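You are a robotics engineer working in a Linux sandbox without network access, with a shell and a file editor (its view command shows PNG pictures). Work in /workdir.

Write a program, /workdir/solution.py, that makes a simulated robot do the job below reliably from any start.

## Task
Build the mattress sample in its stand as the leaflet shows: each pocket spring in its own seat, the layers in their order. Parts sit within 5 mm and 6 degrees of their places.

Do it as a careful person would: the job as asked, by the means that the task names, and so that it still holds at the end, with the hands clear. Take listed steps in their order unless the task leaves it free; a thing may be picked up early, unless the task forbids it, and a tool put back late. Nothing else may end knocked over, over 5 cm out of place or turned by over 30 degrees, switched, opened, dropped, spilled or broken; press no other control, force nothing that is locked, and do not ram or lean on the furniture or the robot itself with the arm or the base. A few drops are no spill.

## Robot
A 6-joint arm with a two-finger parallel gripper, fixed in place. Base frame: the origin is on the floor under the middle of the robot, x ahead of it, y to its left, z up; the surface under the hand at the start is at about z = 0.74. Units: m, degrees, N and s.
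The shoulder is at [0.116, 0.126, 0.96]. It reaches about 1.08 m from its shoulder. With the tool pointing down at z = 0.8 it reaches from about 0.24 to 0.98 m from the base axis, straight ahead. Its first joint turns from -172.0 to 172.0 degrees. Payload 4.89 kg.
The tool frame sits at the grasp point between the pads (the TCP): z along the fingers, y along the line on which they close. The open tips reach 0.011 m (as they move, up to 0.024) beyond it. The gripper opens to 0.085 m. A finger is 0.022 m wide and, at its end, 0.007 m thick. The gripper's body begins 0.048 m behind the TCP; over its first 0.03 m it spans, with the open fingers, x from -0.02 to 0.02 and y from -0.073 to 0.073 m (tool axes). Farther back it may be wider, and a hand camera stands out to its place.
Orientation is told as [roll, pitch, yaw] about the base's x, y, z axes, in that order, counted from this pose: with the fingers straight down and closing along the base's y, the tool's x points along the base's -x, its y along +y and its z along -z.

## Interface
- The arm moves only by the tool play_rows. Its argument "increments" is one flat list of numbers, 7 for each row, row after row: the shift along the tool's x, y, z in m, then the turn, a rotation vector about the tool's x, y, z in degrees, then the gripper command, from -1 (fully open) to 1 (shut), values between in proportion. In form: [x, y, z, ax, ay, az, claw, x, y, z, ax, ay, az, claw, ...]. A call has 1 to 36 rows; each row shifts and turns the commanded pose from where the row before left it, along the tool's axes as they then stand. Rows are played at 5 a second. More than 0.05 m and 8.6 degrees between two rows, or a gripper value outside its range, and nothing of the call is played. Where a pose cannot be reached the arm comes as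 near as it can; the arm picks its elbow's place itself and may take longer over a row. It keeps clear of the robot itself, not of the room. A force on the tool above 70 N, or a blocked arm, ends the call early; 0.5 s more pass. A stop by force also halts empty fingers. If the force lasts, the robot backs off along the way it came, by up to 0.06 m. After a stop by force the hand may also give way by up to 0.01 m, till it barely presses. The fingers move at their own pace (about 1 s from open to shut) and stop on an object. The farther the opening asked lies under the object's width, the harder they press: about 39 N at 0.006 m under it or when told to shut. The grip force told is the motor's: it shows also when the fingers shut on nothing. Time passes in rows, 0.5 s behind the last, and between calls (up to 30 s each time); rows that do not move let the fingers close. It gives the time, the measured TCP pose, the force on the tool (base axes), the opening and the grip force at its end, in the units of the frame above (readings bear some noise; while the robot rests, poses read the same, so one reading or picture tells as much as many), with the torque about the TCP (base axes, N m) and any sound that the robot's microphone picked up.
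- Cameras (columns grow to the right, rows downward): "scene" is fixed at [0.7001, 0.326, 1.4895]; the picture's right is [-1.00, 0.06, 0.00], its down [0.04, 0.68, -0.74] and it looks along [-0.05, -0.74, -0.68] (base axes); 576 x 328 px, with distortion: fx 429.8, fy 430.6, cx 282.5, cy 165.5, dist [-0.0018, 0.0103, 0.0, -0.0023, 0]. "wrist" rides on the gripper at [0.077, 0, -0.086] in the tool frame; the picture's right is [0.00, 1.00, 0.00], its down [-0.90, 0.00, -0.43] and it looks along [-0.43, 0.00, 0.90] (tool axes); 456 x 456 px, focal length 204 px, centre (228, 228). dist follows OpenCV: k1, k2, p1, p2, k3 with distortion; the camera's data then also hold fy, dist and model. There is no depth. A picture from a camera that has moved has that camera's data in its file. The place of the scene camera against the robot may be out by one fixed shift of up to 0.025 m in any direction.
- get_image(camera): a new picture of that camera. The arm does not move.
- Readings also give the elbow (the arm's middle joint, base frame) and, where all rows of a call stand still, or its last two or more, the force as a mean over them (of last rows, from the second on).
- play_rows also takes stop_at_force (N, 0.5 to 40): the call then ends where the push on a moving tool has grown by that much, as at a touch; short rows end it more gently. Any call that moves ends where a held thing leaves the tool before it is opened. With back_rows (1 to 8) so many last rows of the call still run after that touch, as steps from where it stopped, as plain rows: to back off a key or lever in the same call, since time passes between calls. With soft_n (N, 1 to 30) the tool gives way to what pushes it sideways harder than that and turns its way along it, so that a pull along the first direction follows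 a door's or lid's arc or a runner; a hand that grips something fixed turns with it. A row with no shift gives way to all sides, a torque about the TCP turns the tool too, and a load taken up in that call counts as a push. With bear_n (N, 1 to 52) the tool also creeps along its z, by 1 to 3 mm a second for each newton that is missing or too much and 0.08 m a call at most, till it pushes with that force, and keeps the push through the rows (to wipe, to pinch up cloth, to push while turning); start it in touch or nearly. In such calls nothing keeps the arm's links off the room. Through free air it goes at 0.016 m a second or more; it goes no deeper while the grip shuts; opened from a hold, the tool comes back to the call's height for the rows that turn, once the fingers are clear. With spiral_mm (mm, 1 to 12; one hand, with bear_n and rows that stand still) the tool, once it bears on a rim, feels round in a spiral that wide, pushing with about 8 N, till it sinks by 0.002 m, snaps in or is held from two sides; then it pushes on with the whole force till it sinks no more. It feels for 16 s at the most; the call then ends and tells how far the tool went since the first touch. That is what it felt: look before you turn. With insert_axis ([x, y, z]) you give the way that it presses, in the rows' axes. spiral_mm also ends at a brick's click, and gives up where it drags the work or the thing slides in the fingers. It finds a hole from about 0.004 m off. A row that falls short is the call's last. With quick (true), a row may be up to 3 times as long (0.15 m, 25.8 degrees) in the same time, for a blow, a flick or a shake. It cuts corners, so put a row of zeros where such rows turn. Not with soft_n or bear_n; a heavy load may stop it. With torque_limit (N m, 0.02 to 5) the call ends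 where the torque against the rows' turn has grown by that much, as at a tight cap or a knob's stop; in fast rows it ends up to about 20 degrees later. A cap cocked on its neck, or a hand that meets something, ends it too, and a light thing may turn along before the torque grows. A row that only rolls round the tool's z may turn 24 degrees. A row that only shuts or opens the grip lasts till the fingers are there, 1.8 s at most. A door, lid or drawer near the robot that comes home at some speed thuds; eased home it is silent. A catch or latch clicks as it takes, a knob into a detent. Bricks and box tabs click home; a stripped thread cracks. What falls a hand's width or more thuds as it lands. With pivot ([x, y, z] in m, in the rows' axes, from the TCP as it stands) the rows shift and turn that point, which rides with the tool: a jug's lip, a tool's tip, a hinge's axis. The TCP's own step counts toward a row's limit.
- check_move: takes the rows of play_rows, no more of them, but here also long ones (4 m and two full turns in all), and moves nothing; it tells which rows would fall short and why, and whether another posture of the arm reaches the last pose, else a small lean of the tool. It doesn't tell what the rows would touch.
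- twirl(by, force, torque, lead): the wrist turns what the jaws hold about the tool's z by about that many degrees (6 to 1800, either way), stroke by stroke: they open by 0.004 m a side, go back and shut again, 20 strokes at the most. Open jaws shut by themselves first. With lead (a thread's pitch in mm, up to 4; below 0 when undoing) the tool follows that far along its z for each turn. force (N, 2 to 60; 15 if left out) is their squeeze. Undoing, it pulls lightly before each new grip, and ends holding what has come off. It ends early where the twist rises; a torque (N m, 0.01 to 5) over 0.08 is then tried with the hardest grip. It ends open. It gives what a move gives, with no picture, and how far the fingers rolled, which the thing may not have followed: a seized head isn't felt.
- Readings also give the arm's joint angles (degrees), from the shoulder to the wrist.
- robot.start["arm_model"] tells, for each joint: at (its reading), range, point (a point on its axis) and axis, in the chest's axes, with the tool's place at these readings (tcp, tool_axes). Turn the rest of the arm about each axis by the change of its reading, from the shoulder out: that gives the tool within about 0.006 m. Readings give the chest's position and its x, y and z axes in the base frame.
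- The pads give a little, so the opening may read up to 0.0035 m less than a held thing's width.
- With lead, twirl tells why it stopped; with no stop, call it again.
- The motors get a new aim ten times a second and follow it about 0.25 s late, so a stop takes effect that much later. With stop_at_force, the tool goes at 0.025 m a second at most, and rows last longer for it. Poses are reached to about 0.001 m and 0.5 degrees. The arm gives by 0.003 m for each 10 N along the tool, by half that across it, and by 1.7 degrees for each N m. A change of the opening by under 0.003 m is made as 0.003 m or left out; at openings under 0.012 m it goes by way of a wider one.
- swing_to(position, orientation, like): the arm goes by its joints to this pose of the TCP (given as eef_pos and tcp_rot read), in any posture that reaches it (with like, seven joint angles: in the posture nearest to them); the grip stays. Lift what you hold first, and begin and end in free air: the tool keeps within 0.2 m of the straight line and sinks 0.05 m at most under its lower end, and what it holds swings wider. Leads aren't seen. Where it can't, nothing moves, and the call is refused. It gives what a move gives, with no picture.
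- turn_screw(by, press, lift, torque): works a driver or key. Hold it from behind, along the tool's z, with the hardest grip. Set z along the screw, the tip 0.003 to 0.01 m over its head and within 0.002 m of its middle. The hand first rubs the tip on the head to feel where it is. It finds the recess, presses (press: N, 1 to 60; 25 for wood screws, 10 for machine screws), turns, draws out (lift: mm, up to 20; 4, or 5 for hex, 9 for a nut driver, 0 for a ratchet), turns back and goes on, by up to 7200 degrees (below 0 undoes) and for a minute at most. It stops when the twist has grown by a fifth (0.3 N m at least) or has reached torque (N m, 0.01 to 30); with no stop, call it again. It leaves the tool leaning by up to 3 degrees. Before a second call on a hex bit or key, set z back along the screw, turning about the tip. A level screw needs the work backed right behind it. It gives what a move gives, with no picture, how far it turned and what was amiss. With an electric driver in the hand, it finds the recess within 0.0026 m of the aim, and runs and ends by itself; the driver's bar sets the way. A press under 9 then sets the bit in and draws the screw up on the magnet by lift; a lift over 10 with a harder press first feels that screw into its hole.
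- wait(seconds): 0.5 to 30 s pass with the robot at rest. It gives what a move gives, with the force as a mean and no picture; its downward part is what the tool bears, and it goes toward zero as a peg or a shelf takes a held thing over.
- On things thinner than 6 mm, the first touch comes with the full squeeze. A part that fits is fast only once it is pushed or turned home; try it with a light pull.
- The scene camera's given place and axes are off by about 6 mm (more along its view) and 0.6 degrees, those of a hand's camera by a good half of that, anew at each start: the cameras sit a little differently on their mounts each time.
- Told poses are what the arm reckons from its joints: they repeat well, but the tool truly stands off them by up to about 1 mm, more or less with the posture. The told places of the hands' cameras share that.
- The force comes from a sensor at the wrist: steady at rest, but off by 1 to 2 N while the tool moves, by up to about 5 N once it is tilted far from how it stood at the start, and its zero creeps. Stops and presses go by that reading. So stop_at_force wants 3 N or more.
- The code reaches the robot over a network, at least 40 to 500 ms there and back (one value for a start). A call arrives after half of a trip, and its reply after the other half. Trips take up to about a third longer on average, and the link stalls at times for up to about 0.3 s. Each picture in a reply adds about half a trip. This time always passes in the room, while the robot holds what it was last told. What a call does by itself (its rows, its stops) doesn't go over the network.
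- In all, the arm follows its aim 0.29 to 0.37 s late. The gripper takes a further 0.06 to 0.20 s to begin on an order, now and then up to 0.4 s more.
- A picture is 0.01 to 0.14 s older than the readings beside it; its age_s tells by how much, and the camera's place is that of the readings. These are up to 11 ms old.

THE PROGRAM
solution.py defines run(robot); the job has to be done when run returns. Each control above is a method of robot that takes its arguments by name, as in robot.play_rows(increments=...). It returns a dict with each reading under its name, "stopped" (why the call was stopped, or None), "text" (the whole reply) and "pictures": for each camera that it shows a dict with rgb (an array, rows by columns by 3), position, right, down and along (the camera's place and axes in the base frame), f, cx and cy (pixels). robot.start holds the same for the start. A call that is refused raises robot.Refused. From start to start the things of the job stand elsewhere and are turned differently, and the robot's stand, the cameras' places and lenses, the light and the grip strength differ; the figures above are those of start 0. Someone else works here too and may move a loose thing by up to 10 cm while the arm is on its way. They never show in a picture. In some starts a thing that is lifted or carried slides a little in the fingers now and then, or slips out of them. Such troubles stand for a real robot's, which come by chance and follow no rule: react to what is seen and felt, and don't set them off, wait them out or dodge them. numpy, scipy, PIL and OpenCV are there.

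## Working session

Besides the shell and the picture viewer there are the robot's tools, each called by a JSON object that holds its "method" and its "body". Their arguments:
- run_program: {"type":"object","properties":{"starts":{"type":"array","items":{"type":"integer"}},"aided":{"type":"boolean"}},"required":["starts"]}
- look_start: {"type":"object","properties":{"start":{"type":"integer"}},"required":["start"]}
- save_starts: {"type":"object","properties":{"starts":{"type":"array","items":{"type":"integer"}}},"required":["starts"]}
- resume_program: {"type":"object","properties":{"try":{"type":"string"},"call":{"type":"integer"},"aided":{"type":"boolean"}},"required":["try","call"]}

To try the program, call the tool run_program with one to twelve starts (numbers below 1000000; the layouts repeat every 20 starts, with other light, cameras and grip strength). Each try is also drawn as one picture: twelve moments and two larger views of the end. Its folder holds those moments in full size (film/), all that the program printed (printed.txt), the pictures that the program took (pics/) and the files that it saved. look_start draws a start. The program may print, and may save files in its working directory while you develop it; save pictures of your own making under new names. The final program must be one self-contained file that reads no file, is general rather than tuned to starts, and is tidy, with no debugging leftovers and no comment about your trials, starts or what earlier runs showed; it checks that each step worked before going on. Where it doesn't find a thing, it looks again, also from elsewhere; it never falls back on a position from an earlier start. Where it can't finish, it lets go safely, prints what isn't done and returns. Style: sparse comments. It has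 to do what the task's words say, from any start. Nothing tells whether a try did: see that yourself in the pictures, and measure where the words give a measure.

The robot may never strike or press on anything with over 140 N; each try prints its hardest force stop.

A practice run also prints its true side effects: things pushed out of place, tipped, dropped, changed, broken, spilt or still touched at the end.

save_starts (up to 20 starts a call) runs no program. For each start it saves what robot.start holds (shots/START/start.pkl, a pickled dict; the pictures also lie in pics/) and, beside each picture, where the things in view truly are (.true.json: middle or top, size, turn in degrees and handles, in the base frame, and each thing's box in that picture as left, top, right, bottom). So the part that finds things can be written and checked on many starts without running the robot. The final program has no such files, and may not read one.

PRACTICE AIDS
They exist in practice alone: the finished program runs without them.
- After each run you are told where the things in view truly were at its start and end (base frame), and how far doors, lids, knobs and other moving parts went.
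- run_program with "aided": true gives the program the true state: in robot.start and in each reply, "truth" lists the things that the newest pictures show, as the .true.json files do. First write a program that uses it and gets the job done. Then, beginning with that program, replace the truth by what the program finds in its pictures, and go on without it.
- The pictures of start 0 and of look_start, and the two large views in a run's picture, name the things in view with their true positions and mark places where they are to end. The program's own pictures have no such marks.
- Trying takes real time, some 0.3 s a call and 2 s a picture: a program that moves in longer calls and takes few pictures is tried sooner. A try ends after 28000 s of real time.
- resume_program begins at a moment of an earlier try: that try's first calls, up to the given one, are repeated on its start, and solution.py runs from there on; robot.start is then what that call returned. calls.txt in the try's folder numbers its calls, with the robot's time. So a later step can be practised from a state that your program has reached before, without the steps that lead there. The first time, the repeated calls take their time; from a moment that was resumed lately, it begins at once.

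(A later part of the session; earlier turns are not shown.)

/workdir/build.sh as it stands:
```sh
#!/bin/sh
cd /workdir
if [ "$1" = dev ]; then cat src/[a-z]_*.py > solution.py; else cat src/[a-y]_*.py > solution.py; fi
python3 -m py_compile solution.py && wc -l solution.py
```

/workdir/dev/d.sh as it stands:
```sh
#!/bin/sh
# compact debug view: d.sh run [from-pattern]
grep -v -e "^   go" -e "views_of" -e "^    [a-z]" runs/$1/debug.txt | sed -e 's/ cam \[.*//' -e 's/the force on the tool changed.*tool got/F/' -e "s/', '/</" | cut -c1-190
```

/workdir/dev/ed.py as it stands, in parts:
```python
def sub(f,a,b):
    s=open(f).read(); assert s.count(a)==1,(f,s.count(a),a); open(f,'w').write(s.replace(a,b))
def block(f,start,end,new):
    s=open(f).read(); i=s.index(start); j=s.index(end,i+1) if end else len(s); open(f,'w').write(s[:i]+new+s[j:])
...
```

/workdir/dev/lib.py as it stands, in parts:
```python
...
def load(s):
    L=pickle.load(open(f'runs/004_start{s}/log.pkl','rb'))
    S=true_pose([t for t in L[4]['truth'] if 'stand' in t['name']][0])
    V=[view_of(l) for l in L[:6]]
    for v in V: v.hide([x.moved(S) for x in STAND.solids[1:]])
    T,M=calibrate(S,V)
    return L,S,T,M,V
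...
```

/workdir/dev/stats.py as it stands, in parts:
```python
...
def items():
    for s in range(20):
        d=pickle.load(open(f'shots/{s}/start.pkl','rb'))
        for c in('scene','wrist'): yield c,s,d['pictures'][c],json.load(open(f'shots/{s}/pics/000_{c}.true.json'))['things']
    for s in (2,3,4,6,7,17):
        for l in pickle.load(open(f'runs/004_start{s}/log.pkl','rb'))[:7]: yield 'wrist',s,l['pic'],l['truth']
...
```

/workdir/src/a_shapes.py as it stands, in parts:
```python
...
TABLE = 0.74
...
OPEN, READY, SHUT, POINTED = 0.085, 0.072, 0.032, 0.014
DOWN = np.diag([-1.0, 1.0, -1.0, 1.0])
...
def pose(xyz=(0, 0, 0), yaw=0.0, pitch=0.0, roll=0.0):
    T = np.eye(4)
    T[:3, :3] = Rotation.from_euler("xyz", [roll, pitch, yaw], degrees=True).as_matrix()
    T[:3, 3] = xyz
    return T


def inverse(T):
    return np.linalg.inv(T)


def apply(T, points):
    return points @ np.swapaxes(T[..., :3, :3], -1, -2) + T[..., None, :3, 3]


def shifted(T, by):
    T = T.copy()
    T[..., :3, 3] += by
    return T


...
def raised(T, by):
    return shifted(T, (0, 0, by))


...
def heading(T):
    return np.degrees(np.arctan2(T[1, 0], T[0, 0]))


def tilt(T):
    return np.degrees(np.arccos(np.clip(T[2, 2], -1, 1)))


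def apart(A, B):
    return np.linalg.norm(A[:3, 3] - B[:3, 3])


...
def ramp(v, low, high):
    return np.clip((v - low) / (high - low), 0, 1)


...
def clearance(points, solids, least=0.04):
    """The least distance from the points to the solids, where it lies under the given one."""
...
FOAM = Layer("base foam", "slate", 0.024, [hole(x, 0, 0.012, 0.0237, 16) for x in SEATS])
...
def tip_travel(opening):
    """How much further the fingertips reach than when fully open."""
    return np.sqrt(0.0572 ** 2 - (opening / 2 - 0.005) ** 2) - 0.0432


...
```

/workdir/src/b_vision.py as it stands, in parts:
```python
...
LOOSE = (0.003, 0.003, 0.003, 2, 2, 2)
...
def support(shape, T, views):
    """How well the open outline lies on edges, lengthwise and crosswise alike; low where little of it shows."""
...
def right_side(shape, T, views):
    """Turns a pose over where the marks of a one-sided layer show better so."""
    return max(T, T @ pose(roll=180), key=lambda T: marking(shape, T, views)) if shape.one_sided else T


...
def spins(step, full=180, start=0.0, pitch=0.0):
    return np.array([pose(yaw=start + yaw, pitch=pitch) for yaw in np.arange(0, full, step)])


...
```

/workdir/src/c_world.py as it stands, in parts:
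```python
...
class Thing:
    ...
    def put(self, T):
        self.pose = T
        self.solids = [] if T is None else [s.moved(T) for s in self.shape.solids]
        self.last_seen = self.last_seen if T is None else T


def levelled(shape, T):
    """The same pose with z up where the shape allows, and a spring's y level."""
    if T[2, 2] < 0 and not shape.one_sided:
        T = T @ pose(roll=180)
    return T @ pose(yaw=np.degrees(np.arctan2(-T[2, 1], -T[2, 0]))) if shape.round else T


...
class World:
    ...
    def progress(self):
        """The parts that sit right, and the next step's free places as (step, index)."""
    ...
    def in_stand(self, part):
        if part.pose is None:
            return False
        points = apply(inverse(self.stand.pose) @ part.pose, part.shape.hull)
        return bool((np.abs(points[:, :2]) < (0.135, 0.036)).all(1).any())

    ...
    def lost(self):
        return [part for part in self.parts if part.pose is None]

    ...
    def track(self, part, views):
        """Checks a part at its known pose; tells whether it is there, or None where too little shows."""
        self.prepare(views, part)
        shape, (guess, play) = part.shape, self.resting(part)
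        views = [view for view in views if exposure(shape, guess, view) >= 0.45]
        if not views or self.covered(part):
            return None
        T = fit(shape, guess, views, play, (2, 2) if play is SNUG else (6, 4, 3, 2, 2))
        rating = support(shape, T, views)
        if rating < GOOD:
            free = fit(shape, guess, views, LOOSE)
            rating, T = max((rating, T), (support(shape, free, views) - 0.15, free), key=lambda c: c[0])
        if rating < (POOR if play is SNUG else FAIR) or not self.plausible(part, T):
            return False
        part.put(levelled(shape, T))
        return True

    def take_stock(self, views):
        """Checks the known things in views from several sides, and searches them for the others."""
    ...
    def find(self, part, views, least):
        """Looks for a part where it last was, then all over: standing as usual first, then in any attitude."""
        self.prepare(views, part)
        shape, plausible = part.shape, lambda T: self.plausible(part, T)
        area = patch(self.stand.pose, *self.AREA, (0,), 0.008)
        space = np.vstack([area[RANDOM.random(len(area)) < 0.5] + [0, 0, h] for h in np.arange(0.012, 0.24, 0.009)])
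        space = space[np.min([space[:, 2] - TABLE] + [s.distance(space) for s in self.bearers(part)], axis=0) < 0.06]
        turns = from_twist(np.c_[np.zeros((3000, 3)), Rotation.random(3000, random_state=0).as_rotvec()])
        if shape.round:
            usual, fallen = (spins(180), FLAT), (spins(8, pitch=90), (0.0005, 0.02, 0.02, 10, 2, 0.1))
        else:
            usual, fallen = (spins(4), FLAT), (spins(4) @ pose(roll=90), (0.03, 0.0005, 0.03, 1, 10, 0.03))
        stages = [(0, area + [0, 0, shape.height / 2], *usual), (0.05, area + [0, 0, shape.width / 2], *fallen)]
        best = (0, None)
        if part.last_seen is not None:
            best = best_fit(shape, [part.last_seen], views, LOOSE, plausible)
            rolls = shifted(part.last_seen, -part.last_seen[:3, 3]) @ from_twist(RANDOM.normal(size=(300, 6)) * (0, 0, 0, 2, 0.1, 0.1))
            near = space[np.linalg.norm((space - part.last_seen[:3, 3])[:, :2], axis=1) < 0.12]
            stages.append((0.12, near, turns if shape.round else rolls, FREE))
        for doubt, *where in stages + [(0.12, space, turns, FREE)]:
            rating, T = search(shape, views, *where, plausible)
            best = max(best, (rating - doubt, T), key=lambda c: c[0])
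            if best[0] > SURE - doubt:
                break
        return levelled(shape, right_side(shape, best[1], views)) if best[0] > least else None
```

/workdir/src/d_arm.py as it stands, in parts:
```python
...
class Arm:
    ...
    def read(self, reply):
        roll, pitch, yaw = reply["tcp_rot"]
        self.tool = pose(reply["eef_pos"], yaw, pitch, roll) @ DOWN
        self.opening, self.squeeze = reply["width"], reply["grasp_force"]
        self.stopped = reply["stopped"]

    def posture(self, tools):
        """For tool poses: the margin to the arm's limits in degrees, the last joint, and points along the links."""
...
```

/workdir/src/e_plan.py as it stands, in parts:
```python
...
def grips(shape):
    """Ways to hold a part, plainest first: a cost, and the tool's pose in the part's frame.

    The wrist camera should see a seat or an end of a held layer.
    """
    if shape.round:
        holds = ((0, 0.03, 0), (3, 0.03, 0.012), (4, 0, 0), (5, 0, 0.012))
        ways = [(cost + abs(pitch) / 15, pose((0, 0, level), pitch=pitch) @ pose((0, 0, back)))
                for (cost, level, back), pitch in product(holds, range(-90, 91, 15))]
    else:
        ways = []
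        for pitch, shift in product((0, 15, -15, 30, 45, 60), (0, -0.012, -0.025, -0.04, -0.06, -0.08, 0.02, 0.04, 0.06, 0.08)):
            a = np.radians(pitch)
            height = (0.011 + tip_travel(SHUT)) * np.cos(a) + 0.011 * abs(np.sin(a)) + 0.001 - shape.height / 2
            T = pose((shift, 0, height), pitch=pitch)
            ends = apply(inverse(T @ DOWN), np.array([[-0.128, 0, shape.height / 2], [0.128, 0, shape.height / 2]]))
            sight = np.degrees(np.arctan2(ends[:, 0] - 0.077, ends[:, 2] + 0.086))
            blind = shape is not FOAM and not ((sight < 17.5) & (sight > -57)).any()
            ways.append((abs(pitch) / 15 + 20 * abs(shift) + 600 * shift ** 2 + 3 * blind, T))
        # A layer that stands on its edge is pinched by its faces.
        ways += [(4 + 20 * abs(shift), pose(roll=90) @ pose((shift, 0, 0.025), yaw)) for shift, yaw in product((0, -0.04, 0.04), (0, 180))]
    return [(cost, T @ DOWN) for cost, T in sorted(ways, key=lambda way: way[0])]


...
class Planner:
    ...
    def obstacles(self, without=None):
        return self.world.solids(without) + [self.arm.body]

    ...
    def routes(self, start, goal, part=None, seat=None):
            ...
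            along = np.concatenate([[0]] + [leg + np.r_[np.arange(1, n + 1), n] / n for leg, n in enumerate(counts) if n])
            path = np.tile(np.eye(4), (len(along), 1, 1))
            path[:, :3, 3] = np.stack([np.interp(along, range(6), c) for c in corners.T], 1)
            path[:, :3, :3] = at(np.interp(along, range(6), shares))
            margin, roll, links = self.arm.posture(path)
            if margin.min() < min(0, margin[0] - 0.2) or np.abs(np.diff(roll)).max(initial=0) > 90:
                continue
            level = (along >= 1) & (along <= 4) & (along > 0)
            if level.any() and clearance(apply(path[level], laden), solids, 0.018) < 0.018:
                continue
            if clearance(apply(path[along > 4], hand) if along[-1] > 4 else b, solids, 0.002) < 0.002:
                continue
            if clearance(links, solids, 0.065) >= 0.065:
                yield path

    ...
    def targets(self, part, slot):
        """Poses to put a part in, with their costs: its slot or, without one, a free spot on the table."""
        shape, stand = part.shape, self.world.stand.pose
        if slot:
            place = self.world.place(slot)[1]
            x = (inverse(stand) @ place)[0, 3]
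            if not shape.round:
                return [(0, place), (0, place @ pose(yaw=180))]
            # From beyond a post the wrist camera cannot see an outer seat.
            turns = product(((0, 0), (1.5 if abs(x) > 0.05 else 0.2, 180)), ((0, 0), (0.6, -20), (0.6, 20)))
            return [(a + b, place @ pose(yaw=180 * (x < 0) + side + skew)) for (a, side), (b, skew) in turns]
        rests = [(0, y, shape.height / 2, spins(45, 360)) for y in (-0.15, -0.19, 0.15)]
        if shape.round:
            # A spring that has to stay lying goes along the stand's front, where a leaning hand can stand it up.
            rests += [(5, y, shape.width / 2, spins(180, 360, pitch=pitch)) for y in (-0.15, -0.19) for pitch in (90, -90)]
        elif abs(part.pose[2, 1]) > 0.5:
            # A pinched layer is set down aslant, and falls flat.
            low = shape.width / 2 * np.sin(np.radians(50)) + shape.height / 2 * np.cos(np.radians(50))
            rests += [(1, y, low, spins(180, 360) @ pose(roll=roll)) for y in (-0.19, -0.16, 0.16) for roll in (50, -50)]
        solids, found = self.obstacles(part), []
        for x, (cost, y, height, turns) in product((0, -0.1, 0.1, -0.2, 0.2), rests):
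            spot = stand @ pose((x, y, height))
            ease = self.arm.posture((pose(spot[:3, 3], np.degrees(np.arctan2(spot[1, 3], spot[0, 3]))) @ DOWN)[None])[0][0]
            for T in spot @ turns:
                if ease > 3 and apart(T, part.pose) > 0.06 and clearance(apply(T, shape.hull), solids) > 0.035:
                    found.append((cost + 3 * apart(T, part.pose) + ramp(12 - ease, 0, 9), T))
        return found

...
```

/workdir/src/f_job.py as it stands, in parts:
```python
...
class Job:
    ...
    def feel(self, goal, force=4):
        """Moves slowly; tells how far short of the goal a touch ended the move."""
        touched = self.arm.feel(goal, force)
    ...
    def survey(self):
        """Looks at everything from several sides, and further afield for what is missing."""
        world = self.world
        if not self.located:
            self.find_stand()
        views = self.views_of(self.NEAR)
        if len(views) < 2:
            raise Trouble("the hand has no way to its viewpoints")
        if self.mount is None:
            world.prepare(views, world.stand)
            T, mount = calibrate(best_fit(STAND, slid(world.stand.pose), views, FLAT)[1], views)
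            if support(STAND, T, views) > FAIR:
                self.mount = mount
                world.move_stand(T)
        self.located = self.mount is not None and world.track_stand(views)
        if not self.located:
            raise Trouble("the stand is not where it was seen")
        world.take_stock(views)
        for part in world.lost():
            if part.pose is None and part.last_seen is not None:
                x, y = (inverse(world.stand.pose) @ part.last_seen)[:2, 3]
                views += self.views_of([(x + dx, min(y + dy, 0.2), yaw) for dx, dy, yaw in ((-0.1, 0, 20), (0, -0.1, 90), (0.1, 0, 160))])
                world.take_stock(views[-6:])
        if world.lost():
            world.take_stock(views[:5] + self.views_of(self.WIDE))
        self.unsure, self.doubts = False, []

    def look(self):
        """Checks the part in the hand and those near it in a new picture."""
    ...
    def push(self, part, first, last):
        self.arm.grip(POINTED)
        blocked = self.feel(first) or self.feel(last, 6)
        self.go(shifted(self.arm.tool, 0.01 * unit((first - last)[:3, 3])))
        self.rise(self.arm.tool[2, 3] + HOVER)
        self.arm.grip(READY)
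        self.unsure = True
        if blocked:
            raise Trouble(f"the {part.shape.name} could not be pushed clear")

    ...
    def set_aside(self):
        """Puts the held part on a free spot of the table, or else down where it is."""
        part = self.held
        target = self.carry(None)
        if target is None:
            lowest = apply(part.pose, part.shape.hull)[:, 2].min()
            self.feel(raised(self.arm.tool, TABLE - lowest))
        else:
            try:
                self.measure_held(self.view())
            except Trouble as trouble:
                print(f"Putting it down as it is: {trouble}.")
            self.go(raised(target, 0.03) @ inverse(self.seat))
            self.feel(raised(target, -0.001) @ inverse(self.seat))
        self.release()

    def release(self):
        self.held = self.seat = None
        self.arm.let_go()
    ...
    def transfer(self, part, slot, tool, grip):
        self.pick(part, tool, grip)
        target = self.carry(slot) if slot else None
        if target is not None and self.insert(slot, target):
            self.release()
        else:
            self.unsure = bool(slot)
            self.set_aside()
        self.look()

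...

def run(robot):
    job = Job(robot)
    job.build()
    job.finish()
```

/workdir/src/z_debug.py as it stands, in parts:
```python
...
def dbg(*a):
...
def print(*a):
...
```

```bash
cd /workdir && cat > dev/t_flips.py <<'E'
from dev.lib import *
import os
for run in sorted(glob.glob('runs/0*/log.pkl')):
    try: L=pickle.load(open(run,'rb'))
    except Exception as e: continue
    seen={}
    for i,l in enumerate(L):
        if not isinstance(l,dict) or l.get('held') is not None: continue
        for t in (l.get('truth') or [])[:8]:
            if 'tilt' in t and t['tilt']>30 and 'leaf' not in t['name']: seen.setdefault((t['name'],round(t['tilt']/45)*45),i)
    d=os.path.dirname(run)+'/debug.txt'
    n=open(d).read().count('slipped out') if os.path.exists(d) else -1
    if seen or n>0: print(run[5:-8],n,{f'{k[0][:6]} {k[1]}':v for k,v in seen.items()} or '',end=' | ')
E
python3 -m dev.t_flips; echo; for r in runs/02[45]_*; do grep -A2 "spring_seated" $r/debug.txt | grep held | sed -e 's/.* at //' -e 's/yaw [-0-9.]* //' ; done | python3 -c "
import sys,re,numpy as np
A=np.array([[float(x) for x in re.findall(r'-?\d+\.?\d*',l)] for l in sys.stdin if 'err' in l]);print(len(A))
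A[:,0]-=np.array([-81,-27,27,81])[np.abs(A[:,:1]-[-81,-27,27,81]).argmin(1)];A[:,2]-=90
np.set_printoptions(precision=1,suppress=True)
print('x y z tilt ex ey ez ttilt');print(np.percentile(A,[0,2,10,50,90,98,100],axis=0))"
```

```text
004_start9 -1 {'pocket 45': 27, 'pocket 90': 28} | 009_start17 0 {'pocket 180': 59, 'pocket 90': 59} | 009_start3 2 {'pocket 45': 29} | 009_start4 4  | 010_start0 1  | 010_start3 1  | 010_start5 1  | 013_start12 0 {'base f 45': 10, 'base f 90': 11} | 013_start19 1 {'pocket 90': 31} | 013_start6 1  | 013_start9 1  | 020_start1 3  | 020_start12 1  | 020_start16 4 {'latex  90': 55, 'pocket 45': 97, 'pocket 90': 99, 'pocket 180': 116} | 020_start19 1  | 020_start5 1 {'base f 135': 8} | 020_start7 4  | 021_start12 7  | 021_start16 4  | 021_start5 5 {'latex  180': 63} | 021_start7 4  | 022_start1 1  | 022_start11 4 {'pocket 135': 22, 'pocket 180': 30, 'felt p 180': 70} | 022_start2 1 {'pocket 90': 25, 'pocket 180': 39} | 022_start3 3 {'pocket 135': 34, 'pocket 180': 42} | 022_start4 2 {'latex  180': 57} | 022_start9 4 {'pocket 90': 54, 'latex  90': 80} | 023_start9 0 {'latex  90': 0} | 024_start21 2  | 025_start35 1  | 025_start37 2  | 025_start38 3  | 025_start39 2  | 
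105
x y z tilt ex ey ez ttilt
[[-6.7 -1.7 -1.3  0.  -7.5 -1.4 -2.1  0. ]
 [-1.5 -1.1 -0.9  0.1 -1.  -1.3 -1.8  0. ]
 [-1.2 -0.7 -0.4  0.1 -0.4 -0.8 -0.9  0. ]
 [-0.1  0.3  0.2  0.3  0.5 -0.1  0.5  0. ]
 [ 1.5  1.1  0.9  2.1  1.6  0.9  2.1  1. ]
 [ 1.7  1.4  4.3  2.9  1.9  1.4  2.7  2.9]
 [ 2.   1.7  4.7  5.2  2.   1.7  6.   4. ]]
```

```bash
cd /workdir && rm -rf src_bak2 && cp -r src src_bak2 && cat dev/ed.py && cat > /tmp/e1.py <<'E'
from dev.ed import *
sub(C,'''            rating, T = max((rating, T), (support(shape, free, views) - 0.15, free), key=lambda c: c[0])
''','''            rise, sight = (free - guess)[2, 3], free[:3, 3] - views[0].eye
            doubt = 0.15 * (play is not LOOSE)
            rating, T = max((rating, T), (support(shape, free, views) - doubt, free), key=lambda c: c[0])
            if T is free and doubt and len(views) == 1 and abs(rise) < 0.008 and tilt(free) < 1.5:
                # One picture tells distance poorly, so a level part counts as resting where it did.
                T = shifted(free, -rise / sight[2] * sight)
''')
sub(C,'''        part.put(levelled(shape, T))
        return True
''','''        part.put(levelled(shape, T if T[2, 2] > -0.5 else right_side(shape, T, views)))
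        return True
''')
sub(C,'''        return levelled(shape, right_side(shape, best[1], views)) if best[0] > least else None
''','''        if best[0] <= least:
            return None
        T = best[1] if part.last_seen is None and tilt(best[1]) < 5 else right_side(shape, best[1], views)
        return levelled(shape, T)
''')
block(E,'''        ways = []
        for pitch, shift in''','''    return [(cost, T @ DOWN)''','''        def astride(shift, pitch):
            a = np.radians(pitch)
            reach = (0.011 + tip_travel(SHUT)) * np.cos(a) + 0.011 * abs(np.sin(a))
            return pose((shift, 0, reach + 0.001 - shape.height / 2), pitch=pitch)

        ways, over = [], pose(roll=180)
        for pitch, shift in product((0, 15, -15, 30, 45, 60), (0, -0.012, -0.025, -0.04, -0.06, -0.08, 0.02, 0.04, 0.06, 0.08)):
            T = astride(shift, pitch)
            ends = apply(inverse(T @ DOWN), np.array([[-0.128, 0, shape.height / 2], [0.128, 0, shape.height / 2]]))
            sight = np.degrees(np.arctan2(ends[:, 0] - 0.077, ends[:, 2] + 0.086))
            blind = shape is not FOAM and not ((sight < 17.5) & (sight > -57)).any()
            cost = abs(pitch) / 15 + 20 * abs(shift) + 600 * shift ** 2
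            ways += [(cost + 3 * blind, T)] + [(cost + 6, over @ T)] * (shape.one_sided and pitch <= 30)
        # A layer that stands on its edge is pinched by its faces; one that lies upside down is taken by an end.
        ways += [(4 + 20 * abs(shift), pose(roll=90) @ pose((shift, 0, 0.025), yaw)) for shift, yaw in product((0, -0.04, 0.04), (0, 180))]
        ways += [(cost, over @ astride(0.11, pitch)) for cost, pitch in ((4, 60), (5, 50)) if shape.one_sided]
''')
block(E,'''        rests = [(0, y, shape.height / 2, spins(45''','''        return found''','''        def tipped(y, x, **turn):
            edge = np.array([x, y, -shape.height / 2])
            return pose(edge, **turn) @ pose(-edge)

        flat = (-0.15, -0.19, 0.15), shape.height / 2, spins(45, 360)
        rests = [(0, *flat, pose())]
        if shape.round:
            # A spring that has to stay lying goes along the stand's front, where a leaning hand can stand it up.
            rests += [(5, (-0.15, -0.19), shape.width / 2, spins(180, 360, pitch=pitch), pose()) for pitch in (90, -90)]
        elif abs(part.pose[2, 1]) > 0.5:
            # A layer on its edge or upside down is set down aslant, and falls flat.
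            rests += [(1, *flat, tipped(-s * shape.width / 2, 0, roll=50 * s)) for s in (-1, 1)]
        if shape.one_sided and part.pose[2, 2] < 0:
            rests += [(slant / 60, *flat, tipped(0, -0.128, pitch=-slant)) for slant in (62, 72)] + [(2, *flat, pose(roll=180))]
        solids, found = self.obstacles(part), []
        for x, (cost, ys, height, turns, tip) in product((0, -0.1, 0.1, -0.2, 0.2), rests):
            for spot in (stand @ pose((x, y, height)) for y in ys):
                ease = self.arm.posture((pose(spot[:3, 3], np.degrees(np.arctan2(spot[1, 3], spot[0, 3]))) @ DOWN)[None])[0][0]
                for rest in spot @ turns if ease > 3 else ():
                    way = apart(rest @ tip, part.pose)
                    if way > 0.06 and clearance(apply(np.array([rest, rest @ tip]), shape.hull), solids) > 0.035:
                        found.append((cost + 3 * way + ramp(12 - ease, 0, 9), rest @ tip))
''')
sub(E,'''            if level.any() and clearance(apply(path[level], laden), solids, 0.018) < 0.018:
''','''            swept = apply(path[level], laden)
            if level.any() and (swept[..., 2].min() < TABLE + 0.008 or clearance(swept, solids, 0.018) < 0.018):
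''')
sub(F,'''            self.unsure = bool(slot)
''','''            self.unsure = True
''')
E
python3 /tmp/e1.py 2>&1 || PYTHONPATH=. python3 /tmp/e1.py; sed -n 1,40p src/e_plan.py; cat dev/t_lying.py
```

```text
def sub(f,a,b):
    s=open(f).read(); assert s.count(a)==1,(f,s.count(a),a); open(f,'w').write(s.replace(a,b))
def block(f,start,end,new):
    s=open(f).read(); i=s.index(start); j=s.index(end,i+1) if end else len(s); open(f,'w').write(s[:i]+new+s[j:])
A,B,C,D,E,F,Z=['/workdir/src/'+x for x in('a_shapes.py','b_vision.py','c_world.py','d_arm.py','e_plan.py','f_job.py','z_debug.py')]


# ---------------------------------------------------------------- planning

HOVER, LIFT = 0.075, 0.025
# Grips that cost more only serve to shift a part on the table.
FIRM = 2.9


def grips(shape):
    """Ways to hold a part, plainest first: a cost, and the tool's pose in the part's frame.

    The wrist camera should see a seat or an end of a held layer.
    """
    if shape.round:
        holds = ((0, 0.03, 0), (3, 0.03, 0.012), (4, 0, 0), (5, 0, 0.012))
        ways = [(cost + abs(pitch) / 15, pose((0, 0, level), pitch=pitch) @ pose((0, 0, back)))
                for (cost, level, back), pitch in product(holds, range(-90, 91, 15))]
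    else:
        def astride(shift, pitch):
            a = np.radians(pitch)
            reach = (0.011 + tip_travel(SHUT)) * np.cos(a) + 0.011 * abs(np.sin(a))
            return pose((shift, 0, reach + 0.001 - shape.height / 2), pitch=pitch)

        ways, over = [], pose(roll=180)
        for pitch, shift in product((0, 15, -15, 30, 45, 60), (0, -0.012, -0.025, -0.04, -0.06, -0.08, 0.02, 0.04, 0.06, 0.08)):
            T = astride(shift, pitch)
            ends = apply(inverse(T @ DOWN), np.array([[-0.128, 0, shape.height / 2], [0.128, 0, shape.height / 2]]))
            sight = np.degrees(np.arctan2(ends[:, 0] - 0.077, ends[:, 2] + 0.086))
            blind = shape is not FOAM and not ((sight < 17.5) & (sight > -57)).any()
            cost = abs(pitch) / 15 + 20 * abs(shift) + 600 * shift ** 2
            ways += [(cost + 3 * blind, T)] + [(cost + 6, over @ T)] * (shape.one_sided and pitch <= 30)
        # A layer that stands on its edge is pinched by its faces; one that lies upside down is taken by an end.
        ways += [(4 + 20 * abs(shift), pose(roll=90) @ pose((shift, 0, 0.025), yaw)) for shift, yaw in product((0, -0.04, 0.04), (0, 180))]
        ways += [(cost, over @ astride(0.11, pitch)) for cost, pitch in ((4, 60), (5, 50)) if shape.one_sided]
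    return [(cost, T @ DOWN) for cost, T in sorted(ways, key=lambda way: way[0])]


def pinched(shape, grip):
    return not shape.round and abs(grip[1, 1]) < 0.5
from dev.t_plan import *
from multiprocessing import Pool
def one(a):
    s,seed=a;rng=np.random.default_rng(seed*100+s)
    st=pickle.load(open(f'shots/{s}/start.pkl','rb'));A=Arm(Rb(st));W=world_of(s);P=Planner(A,W)
    n=rng.choice([0,5,6,7]) if sys.argv[1]=='L' else rng.integers(1,5)
    for p,(sh,T) in list(zip(W.parts,sum(W.places(),[])))[:n]: p.put(T)
    part=W.parts[n];S=W.stand.pose;sh=part.shape;edge_=rng.random()<.5
    for k in range(5000):
        y=rng.uniform(.09,.14)*rng.choice([-1,1])
        if sh.round: T=S@pose((rng.uniform(-.2,.2),y,.0255),yaw=rng.uniform(0,360),pitch=90)
        elif edge_: T=S@pose((rng.uniform(-.03,.03),y,.028),yaw=rng.normal()*5,roll=rng.choice([90,-90]))
        else: T=S@pose((rng.uniform(-.03,.03),y*.8,sh.height/2),yaw=rng.normal()*3)
        if clearance(apply(T,sh.hull),W.solids(part))>0.001: break
    part.put(levelled(sh,T));D=inverse(S)@T
    A.tool=next(P.viewpoints(S[:3,3],heading(S)+90));out=[f'{s} n{n} at {D[0,3]:.2f},{D[1,3]:.3f} z {np.round(D[:3,2],1)}:'];t0=time.time()
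    for k in range(9):
        if part in W.progress()[0]: break
        try: p,slot,gr,push=P.next_move()
        except Trouble: out.append('FAIL');break
        if push:
            d=(push[1]-push[0])[:3,3];way=unit(d);ln=np.linalg.norm(d)-.008
            p.put(shifted(p.pose,way*ln));out.append(f'push {p.shape.colour}{np.round(way*ln@S[:3,:3],2)[:2]}')
            out.append('lean%.0f'%(180-tilt(push[0])));A.tool=raised(push[1],HOVER);continue
        tool,g=gr;seat=inverse(g)
        opts=sorted(P.landings(p,seat,slot,P.targets(p,slot)),key=lambda o:o[0]+P.wrist_travel(tool,o[1]@g)/300)
        opts=[o for o in opts if any(P.linked(raised(tool,LIFT),x,p,seat) for x in P.approaches(p,seat,slot,o[1],tool))]
        target=opts[0][1]
        if p is part or not slot: out.append('%s%s(lean %.0f>%.0f sh %.0f)'%('S' if p is part else p.shape.colour,'!' if slot else '^' if tilt(target)<10 else '_',180-tilt(tool),180-tilt(target@g),g[0,3]*1000))
        p.put(levelled(p.shape,target) if p.shape.round or tilt(target)<10 else pose([*(target[:3,3]-.02*unit(target[:3,2]*[-1,-1,0]))[:2],TABLE+p.shape.height/2],heading(target)));A.tool=raised(target@g,HOVER)
    else: out.append('LOOP')
    return ' '.join(out)+' %.0fs'%(time.time()-t0)
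if __name__=='__main__':
    for r in Pool(2).imap(one,[(s,int(k)) for k in sys.argv[2:] for s in range(0,20,2) for s in [s+int(k)%2]]): print(r,flush=True)
```

```bash
cd /workdir && cat > /tmp/e1.py <<'E'
from dev.ed import *
sub(E,"def tipped(y, x, **turn):","def tipped(x, y, **turn):")
sub(E,"tipped(-s * shape.width / 2, 0, roll=50 * s)","tipped(0, -s * shape.width / 2, roll=50 * s)")
sub(E,"tipped(0, -0.128, pitch=-slant)","tipped(-0.128, 0, pitch=-slant)")
f='/workdir/dev/t_lying.py'
sub(f,"if sys.argv[1]=='L' else rng.integers(1,5)","if sys.argv[1]=='L' else rng.choice([0,7]) if sys.argv[1]=='U' else rng.integers(1,5)")
sub(f,"        elif edge_:","        elif sys.argv[1]=='U': T=S@pose((rng.uniform(-.08,.08),y*1.1,sh.height/2),yaw=rng.normal()*15,roll=180)\n        elif edge_:")
sub(f,"        p.put(levelled(p.shape,target) if p.shape.round or tilt(target)<10 else","        p.put(pose([*(target@pose((-.128,0,0)))[:2,3],TABLE+p.shape.height/2],heading(target))@pose((.128,0,0)) if abs(target[2,0])>.7 and not p.shape.round else levelled(p.shape,target) if p.shape.round or tilt(target)<10 or tilt(target)>170 else")
E
PYTHONPATH=. python3 /tmp/e1.py; nproc; time python3 -m dev.t_lying U 0 1
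```

```text
2
0 n7 at 0.04,0.149 z [-0. -0. -1.]: S_(lean 60>58 sh 110) S!(lean 0>0 sh -25) 7s
2 n7 at -0.07,-0.144 z [ 0. -0. -1.]: S_(lean 60>58 sh 110) S!(lean 0>0 sh -25) 1s
4 n7 at -0.07,0.153 z [-0. -0. -1.]: S_(lean 0>0 sh 0) S_(lean 60>58 sh 110) S!(lean 0>0 sh -25) 13s
6 n0 at -0.03,-0.134 z [ 0. -0. -1.]: S_(lean 60>58 sh 110) S!(lean 0>0 sh 0) 1s
8 n7 at -0.02,0.121 z [ 0. -0. -1.]: S_(lean 60>58 sh 110) S!(lean 0>0 sh -25) 3s
10 n7 at -0.06,0.145 z [-0. -0. -1.]: S_(lean 60>58 sh 110) S!(lean 0>0 sh -25) 9s
12 n7 at -0.06,0.112 z [-0. -0. -1.]: S_(lean 60>58 sh 110) S!(lean 0>0 sh -25) 5s
14 n0 at 0.03,-0.129 z [ 0. -0. -1.]: S_(lean 60>58 sh 110) S!(lean 0>0 sh 0) 1s
16 n7 at 0.06,-0.100 z [ 0. -0. -1.]: S_(lean 50>58 sh 110) S!(lean 30>30 sh 0) 1s
18 n7 at 0.07,0.149 z [ 0. -0. -1.]: S_(lean 60>58 sh 110) S!(lean 0>0 sh -25) 3s
1 n0 at -0.02,-0.120 z [-0. -0. -1.]: S_(lean 0>0 sh 0) S_(lean 60>58 sh 110) S!(lean 0>0 sh 0) 2s
3 n7 at -0.07,0.113 z [ 0. -0. -1.]: S_(lean 60>58 sh 110) S!(lean 0>0 sh -25) 8s
5 n0 at -0.03,-0.110 z [-0. -0. -1.]: S_(lean 60>58 sh 110) S!(lean 0>0 sh 0) 2s
7 n0 at 0.08,-0.103 z [-0. -0. -1.]: S_(lean 60>58 sh 110) S!(lean 0>0 sh 0) 1s
9 n7 at -0.03,0.140 z [ 0. -0. -1.]: S_(lean 60>58 sh 110) S!(lean 0>0 sh -25) 1s
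11 n0 at 0.03,-0.127 z [ 0. -0. -1.]: S_(lean 60>58 sh 110) S!(lean 15>15 sh 20) 1s
13 n0 at -0.00,-0.138 z [-0. -0. -1.]: S_(lean 60>58 sh 110) S!(lean 0>0 sh 0) 1s
15 n7 at 0.05,0.129 z [ 0. -0. -1.]: S_(lean 60>58 sh 110) S!(lean 0>0 sh -25) 1s
17 n0 at -0.06,-0.104 z [-0. -0. -1.]: S_(lean 0>0 sh -25) S_(lean 60>58 sh 110) S!(lean 0>0 sh -12) 3s
19 n0 at 0.06,-0.133 z [-0. -0. -1.]: S_(lean 0>0 sh 0) S_(lean 60>58 sh 110) S!(lean 0>0 sh 0) 2s
real	0m33.099s
user	1m4.528s
sys	0m0.539s
```

```bash
cd /workdir && cat > /tmp/e1.py <<'E'
from dev.ed import *
sub(Z,"def run(robot):",'''FLIP = True
_advance, _flipped = Job.advance, set()
def _flipping(job):
    global right_side
    slot = job.world.progress()[1][0]
    part = job.world.parts[0 if slot[0] == 0 else -1]
    if FLIP and slot[0] in (0, 4) and slot[0] not in _flipped and part.pose is not None:
        keep, right_side = right_side, lambda s, T, v: T
        part.put(part.pose @ pose(roll=180)); dbg("INJECT flip")
        try:
            for _ in range(3):
                _advance(job)
                if part.pose is None or part.pose[2, 2] > -0.5: _flipped.add(slot[0]); break
        finally: right_side = keep
    else: _advance(job)
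Job.advance = _flipping
def run(robot):''')
E
PYTHONPATH=. python3 /tmp/e1.py; ./build.sh dev
```

```text
1681 solution.py
```

{"method": "run_program", "body": {"starts": [34,22], "aided": true}}

```text
start 34: the program ran to its end; ended at 395 s after 190 calls; force stops 0; side effects: none; picture: runs/027_start34/film.png
truly, at the start (base frame, m): base foam middle [0.439, -0.615, 0.752], turned -82.0 degrees; pocket spring middle [0.2, -0.712, 0.79], turned 165.0 degrees; pocket spring middle [0.099, -0.764, 0.79], turned 162.0 degrees; pocket spring middle [0.215, -0.796, 0.79], turned 16.0 degrees; pocket spring middle [0.013, -0.732, 0.79], turned 107.0 degrees; felt pad middle [-0.318, -0.692, 0.748], turned -175.0 degrees; latex layer middle [0.31, -0.631, 0.752], turned -91.0 degrees; quilted top middle [-0.118, -0.542, 0.753], turned -87.0 degrees; leaflet middle [0.069, -0.957, 0.873], turned 177.0 degrees; sample stand middle [0.1, -0.57, 0.831], turned 180.0 degrees
truly, at the end (base frame, m): base foam middle [0.294, -0.422, 0.752], turned 1.0 degrees; pocket spring middle [0.2, -0.712, 0.79], turned 165.0 degrees; pocket spring middle [0.099, -0.764, 0.79], turned 162.0 degrees; pocket spring middle [0.215, -0.796, 0.79], turned 16.0 degrees; pocket spring middle [0.013, -0.732, 0.79], turned 107.0 degrees; felt pad middle [-0.318, -0.692, 0.748], turned -175.0 degrees; latex layer middle [0.31, -0.631, 0.752], turned -91.0 degrees; quilted top middle [-0.118, -0.542, 0.753], turned -87.0 degrees
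Taking stock again: the base foam is not where it was seen.
Taking stock again: the base foam is not where it was seen.
Taking stock again: the base foam is not where it was seen.
Taking stock again: the base foam is not where it was seen.
Taking stock again: the base foam is not where it was seen.
Taking stock again: the base foam is not where it was seen.
Taking stock again: the base foam is not where it was seen.
Taking stock again: the base foam is not where it was seen.
Not in place: base foam, white spring, blue spring, blue spring, white spring, felt pad, latex layer, quilted top.

start 22: the program ran to its end; ended at 398 s after 189 calls; force stops 0; side effects: none; picture: runs/027_start22/film.png
truly, at the start (base frame, m): base foam middle [0.778, -0.239, 0.752], turned -49.0 degrees; pocket spring middle [0.639, -0.5, 0.79], turned 91.0 degrees; pocket spring middle [0.72, -0.459, 0.79], turned -167.0 degrees; pocket spring middle [0.57, -0.659, 0.79], turned -118.0 degrees; pocket spring middle [0.672, -0.603, 0.79], turned -73.0 degrees; felt pad middle [0.235, -0.652, 0.748], turned -59.0 degrees; latex layer middle [0.74, -0.35, 0.752], turned -41.0 degrees; quilted top middle [0.349, -0.603, 0.753], turned -47.0 degrees
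truly, at the end (base frame, m): base foam middle [0.539, -0.199, 0.752], turned 46.0 degrees; pocket spring middle [0.639, -0.5, 0.79], turned 91.0 degrees; pocket spring middle [0.72, -0.459, 0.79], turned -167.0 degrees; pocket spring middle [0.57, -0.659, 0.79], turned -118.0 degrees; pocket spring middle [0.672, -0.603, 0.79], turned -73.0 degrees; felt pad middle [0.235, -0.652, 0.748], turned -59.0 degrees; latex layer middle [0.74, -0.35, 0.752], turned -41.0 degrees; quilted top middle [0.349, -0.603, 0.753], turned -47.0 degrees; thread guide bar middle [0.94, -0.077, 0.748], turned -45.0 degrees
Taking stock again: the base foam is not where it was seen.
Taking stock again: the base foam is not where it was seen.
Taking stock again: the base foam is not where it was seen.
Taking stock again: the base foam is not where it was seen.
Taking stock again: the base foam is not where it was seen.
Taking stock again: the base foam is not where it was seen.
Taking stock again: the base foam is not where it was seen.
Taking stock again: the base foam is not where it was seen.
Not in place: base foam, white spring, blue spring, blue spring, white spring, felt pad, latex layer, quilted top.
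```

```bash
cd /workdir && dev/d.sh 027_start22 | sed -n 10,50p; dev/d.sh 027_start34 | sed -n 10,42p; python3 -m dev.show 027_start22 6 7 8 9 10 12 14 15
```

```text
   find white spring 5 [1.3, 230.5, 51.1] yaw -34.6 tilt 0.0 0.89 err [0.3, 0.5, -0.0] tilt 0
SURVEY mount [-1.4, 2.1, 0.1] stand [510.1, -439.6] leaflet [-67.0, 285.6, 0.7] yaw 1.6 tilt 0.1 
INJECT flip
MOVE base foam None tool in part [110.0, 0.0, -12.8] lean 50 
 pic 6 call 23 t 55.5 ['look<hover'] z 0.840 w 0.0723 f 0.0
   track base foam True [-331.0, 47.7, 13.3] yaw -93.7 tilt 179.5 0.67 err [0.3, 0.1, 0.2] tilt 0
   feel [0.8, 0.3, -0.2] [-0.13, -0.08, 0.22] [0.4, -0.5, -1.2]
 pic 7 call 26 t 60.8 ['pick<transfer'] z 0.765 w 0.0723 f 0.2
   fingers 0.81
 pic 8 call 32 t 76.2 ['set_aside<transfer'] z 1.006 w 0.0345 f 7.7
   fingers 0.97
   held [59.9, -0.8, 97.3] [163.1, 0.1, 75.5] at [-302.2, -149.4, 164.6] yaw 1.0 tilt 72.5 err [-2.0, 0.9, -0.5] tilt 108
   stop 34 stopped in row 8: F [0.5792, -0.1581, 0.9669] [1.2, 0.3, -0.2] 0.0345 7.4 
   feel [-1.0, -0.2, -1.3] [-0.17, 0.04, 0.01] [1.2, 0.3, -0.2]
 pic 9 call 37 t 85.8 ['look<transfer'] z 1.042 w 0.0729 f 0.0
   track base foam False [-299.3, -150.1, 125.9] yaw 0.5 tilt 72.0 0.04 err [-108.7, -0.4, 112.8] tilt 180
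   stand True [509.9, -439.1] -134.98 0.86 exp 0.59
SURVEY mount [-1.4, 2.1, 0.1] stand [509.9, -439.1] leaflet [-66.6, 286.1, 0.7] yaw 1.6 tilt 0.1 
MOVE base foam (0, 0) tool in part [-0.0, 0.0, 15.0] lean 57 
 pic 15 call 55 t 121.7 ['look<hover'] z 0.944 w 0.0729 f 0.1
   track base foam False [-299.1, -149.5, 126.0] yaw 0.4 tilt 72.0 0.09 err [-108.7, -0.3, 112.8] tilt 180
PRINT Taking stock again: the base foam is not where it was seen.
   stand True [509.9, -439.2] -134.97 0.83 exp 0.59
SURVEY mount [-1.4, 2.1, 0.1] stand [509.9, -439.2] leaflet [-66.6, 286.2, 0.8] yaw 1.6 tilt 0.1 
MOVE base foam (0, 0) tool in part [-0.0, 0.0, 15.0] lean 57 
 pic 21 call 74 t 159.4 ['look<hover'] z 0.944 w 0.0729 f 0.0
   track base foam False [-299.2, -149.4, 126.0] yaw 0.4 tilt 72.0 0.07 err [-108.7, -0.3, 112.8] tilt 180
PRINT Taking stock again: the base foam is not where it was seen.
   stand True [510.0, -439.3] -135.03 0.86 exp 0.59
SURVEY mount [-1.4, 2.1, 0.1] stand [510.0, -439.3] leaflet [-67.0, 285.9, 0.8] yaw 1.6 tilt 0.1 
MOVE base foam (0, 0) tool in part [-0.0, 0.0, 15.0] lean 57 
 pic 27 call 93 t 197.2 ['look<hover'] z 0.944 w 0.0729 f 0.0
   track base foam False [-299.1, -149.9, 126.1] yaw 0.5 tilt 72.0 0.08 err [-108.7, -0.5, 112.8] tilt 180
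PRINT Taking stock again: the base foam is not where it was seen.
   stand True [510.0, -439.2] -135.00 0.86 exp 0.59
SURVEY mount [-1.4, 2.1, 0.1] stand [510.0, -439.2] leaflet [-66.7, 286.0, 0.7] yaw 1.6 tilt 0.0 
MOVE base foam (0, 0) tool in part [20.0, 0.0, 15.0] lean 57 
 pic 33 call 112 t 235.3 ['look<hover'] z 0.963 w 0.0729 f 0.1
   track base foam False [-299.1, -149.7, 125.9] yaw 0.4 tilt 72.0 0.08 err [-108.7, -0.4, 112.8] tilt 180
PRINT Taking stock again: the base foam is not where it was seen.
   stand True [509.9, -439.3] -135.00 0.87 exp 0.59
   find white spring 5 [87.4, 162.3, 49.7] yaw -25.7 tilt 0.1 0.82 err [1.0, 0.3, -0.2] tilt 0
SURVEY mount [0.9, 4.9, 3.9] stand [99.5, -570.1] leaflet [24.9, 290.1, 0.4] yaw -3.4 tilt 0.1 
INJECT flip
MOVE base foam None tool in part [110.0, 0.0, -12.8] lean 50 
 pic 6 call 24 t 58.4 ['look<hover'] z 0.839 w 0.0723 f 0.0
   track base foam True [-338.5, 43.7, 12.9] yaw -81.6 tilt 179.9 0.68 err [1.1, -1.0, 1.6] tilt 0
   track latex layer True [-210.1, 61.2, 11.4] yaw -91.5 tilt 0.1 0.96 err [0.4, 0.4, -0.0] tilt 0
   feel [0.6, 0.7, -0.7] [0.02, 0.04, -0.17] [0.2, -2.2, -0.1]
 pic 7 call 27 t 63.5 ['pick<transfer'] z 0.767 w 0.0723 f 0.0
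   fingers 0.80
 pic 8 call 33 t 79.5 ['set_aside<transfer'] z 1.007 w 0.034 f 7.3
   fingers 0.98
   held [60.7, -0.1, 97.5] [163.1, -0.2, 75.0] at [-301.5, -148.8, 163.2] yaw -0.3 tilt 72.4 err [0.1, -0.4, 1.1] tilt 108
   feel [-0.2, -0.6, -0.6] [-0.08, -0.24, 0.01] [-0.5, 2.0, 1.7]
 pic 9 call 38 t 89.0 ['look<transfer'] z 1.043 w 0.0719 f 0.1
   track base foam False [-299.8, -149.6, 125.1] yaw 0.2 tilt 71.8 0.09 err [-105.4, -1.4, 113.9] tilt 180
   stand True [99.6, -569.9] -179.99 0.86 exp 0.57
SURVEY mount [0.9, 4.9, 3.9] stand [99.6, -569.9] leaflet [25.1, 290.2, 0.1] yaw -3.4 tilt 0.1 
MOVE base foam (0, 0) tool in part [0.0, 0.0, 15.0] lean 57 
 pic 15 call 56 t 124.0 ['look<hover'] z 0.945 w 0.0719 f 0.1
   track base foam False [-299.9, -149.2, 124.8] yaw 0.2 tilt 71.8 0.05 err [-105.4, -1.3, 113.9] tilt 180
PRINT Taking stock again: the base foam is not where it was seen.
   stand True [99.6, -570.0] 179.98 0.85 exp 0.57
SURVEY mount [0.9, 4.9, 3.9] stand [99.6, -570.0] leaflet [25.0, 290.1, 0.1] yaw -3.4 tilt 0.1 
MOVE base foam (0, 0) tool in part [0.0, 0.0, 15.0] lean 57 
 pic 21 call 75 t 161.2 ['look<hover'] z 0.946 w 0.0719 f 0.0
   track base foam False [-299.9, -149.4, 124.8] yaw 0.2 tilt 71.8 0.06 err [-105.4, -1.4, 113.9] tilt 180
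PRINT Taking stock again: the base foam is not where it was seen.
   stand True [99.3, -569.9] -179.99 0.86 exp 0.57
SURVEY mount [0.9, 4.9, 3.9] stand [99.3, -569.9] leaflet [24.9, 290.3, 0.1] yaw -3.4 tilt 0.1 
MOVE base foam (0, 0) tool in part [0.0, 0.0, 15.0] lean 57 
 pic 27 call 94 t 198.7 ['look<hover'] z 0.945 w 0.0719 f 0.0
   track base foam False [-300.2, -149.2, 124.9] yaw 0.2 tilt 71.8 0.07 err [-105.4, -1.3, 113.9] tilt 180
```

View /workdir/pics/w.png

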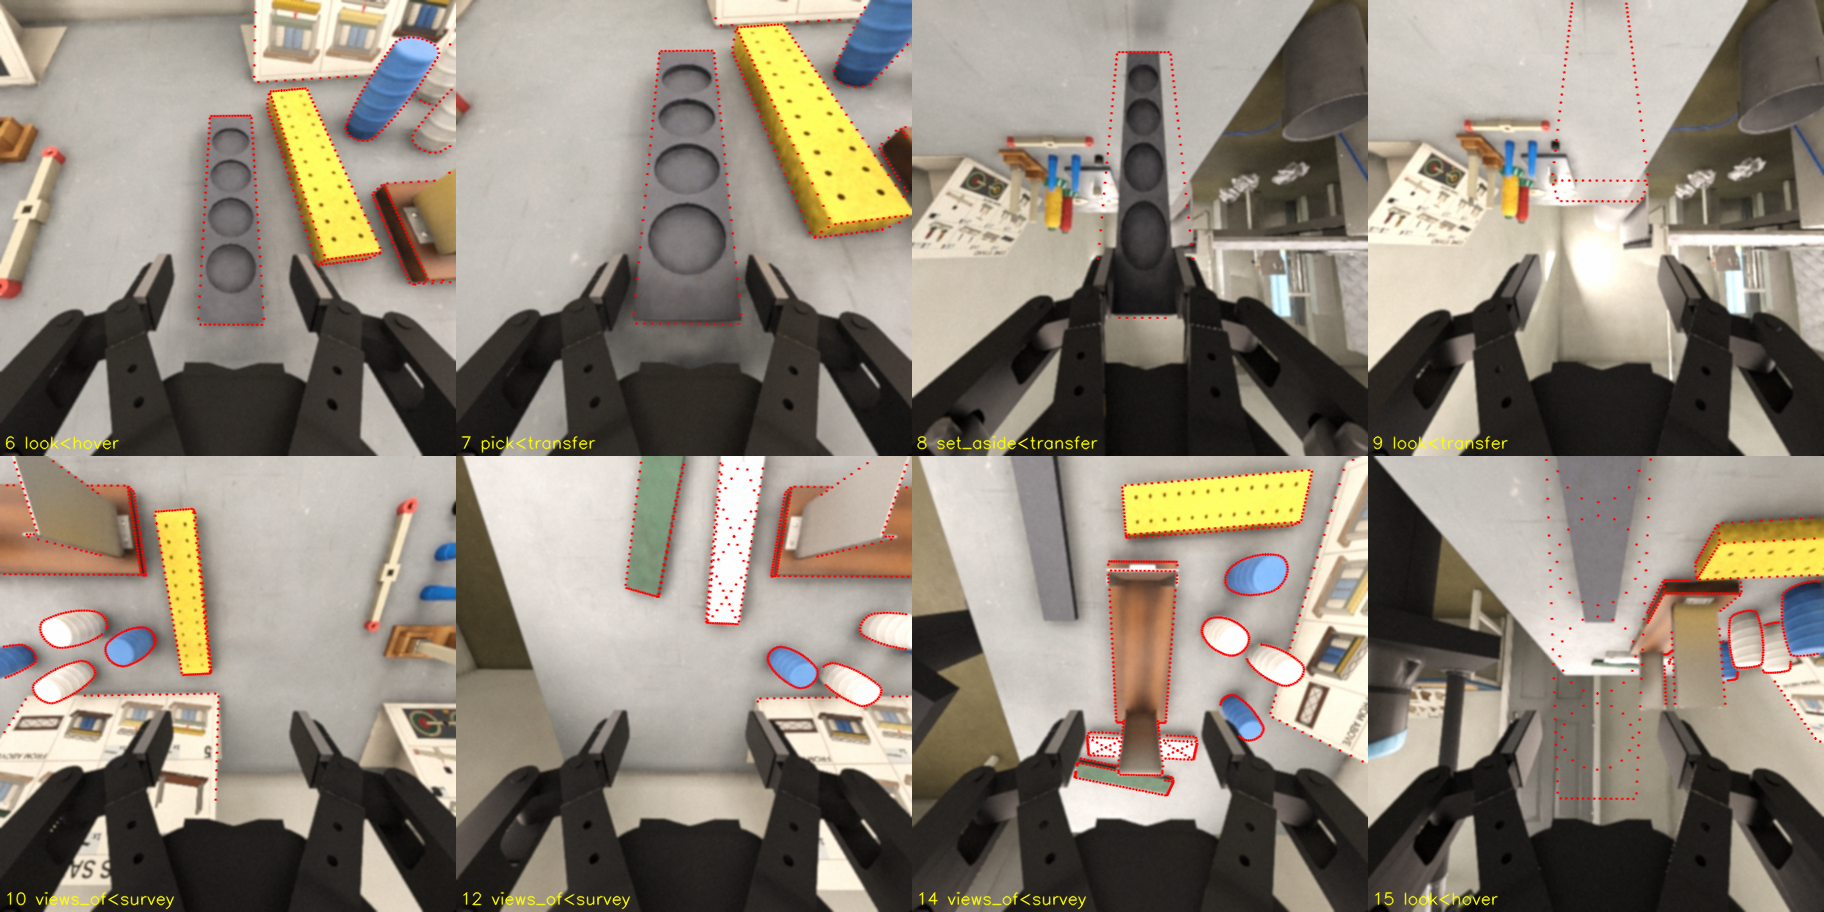

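```bash
cd /workdir && cat > /tmp/e1.py <<'E'
from dev.ed import *
sub(F,'''        world.take_stock(views)
        for part in world.lost():''','''        for part in self.doubts:
            if not world.in_stand(part):
                part.put(None)
        world.take_stock(views)
        for part in world.lost():''')
sub(F,'''            self.unsure = True
            self.set_aside()
        self.look()
''','''            self.set_aside()
''')
sub(F,'''            self.release()
        else:
''','''            self.release()
            self.look()
        else:
''')
sub(F,'''            self.feel(raised(target, -0.001) @ inverse(self.seat))
        self.release()
''','''            self.feel(raised(target, -0.001) @ inverse(self.seat))
        self.doubts.append(part)
        self.release()
''')
sub(E,'''        flat = (-0.15, -0.19, 0.15), shape.height / 2, spins(45, 360)
        rests = [(0, *flat, pose())]
''','''        flat = (-0.15, -0.19, 0.15), shape.height / 2, spins(45, 360)
        along = (-0.15, -0.18, 0.15), shape.height / 2, spins(180, 360)
        rests = [(0, *flat, pose())]
''')
sub(E,"(1, *flat, tipped(0,","(1, *along, tipped(0,")
sub(E,"(slant / 60, *flat,","(slant / 60, *along,")
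E
PYTHONPATH=. python3 /tmp/e1.py; ./build.sh dev;  python3 -m dev.t_lying U 0 1 | cut -c1-150 | grep -E "FAIL|LOOP|push"; python3 -m dev.t_lying L 0 1 | cut -c1-170 | grep -E "FAIL|LOOP|push"
```

```text
1685 solution.py
0 n7 at -0.03,0.092 z [0. 1. 0.]: FAIL 4s
8 n6 at -0.02,-0.091 z [0. 0. 1.]: push yellow[-0.1  0. ] lean0 S^(lean 0>0 sh -60) S!(lean 0>0 sh -25) 11s
15 n6 at 0.02,0.094 z [0. 0. 1.]: FAIL 5s
```

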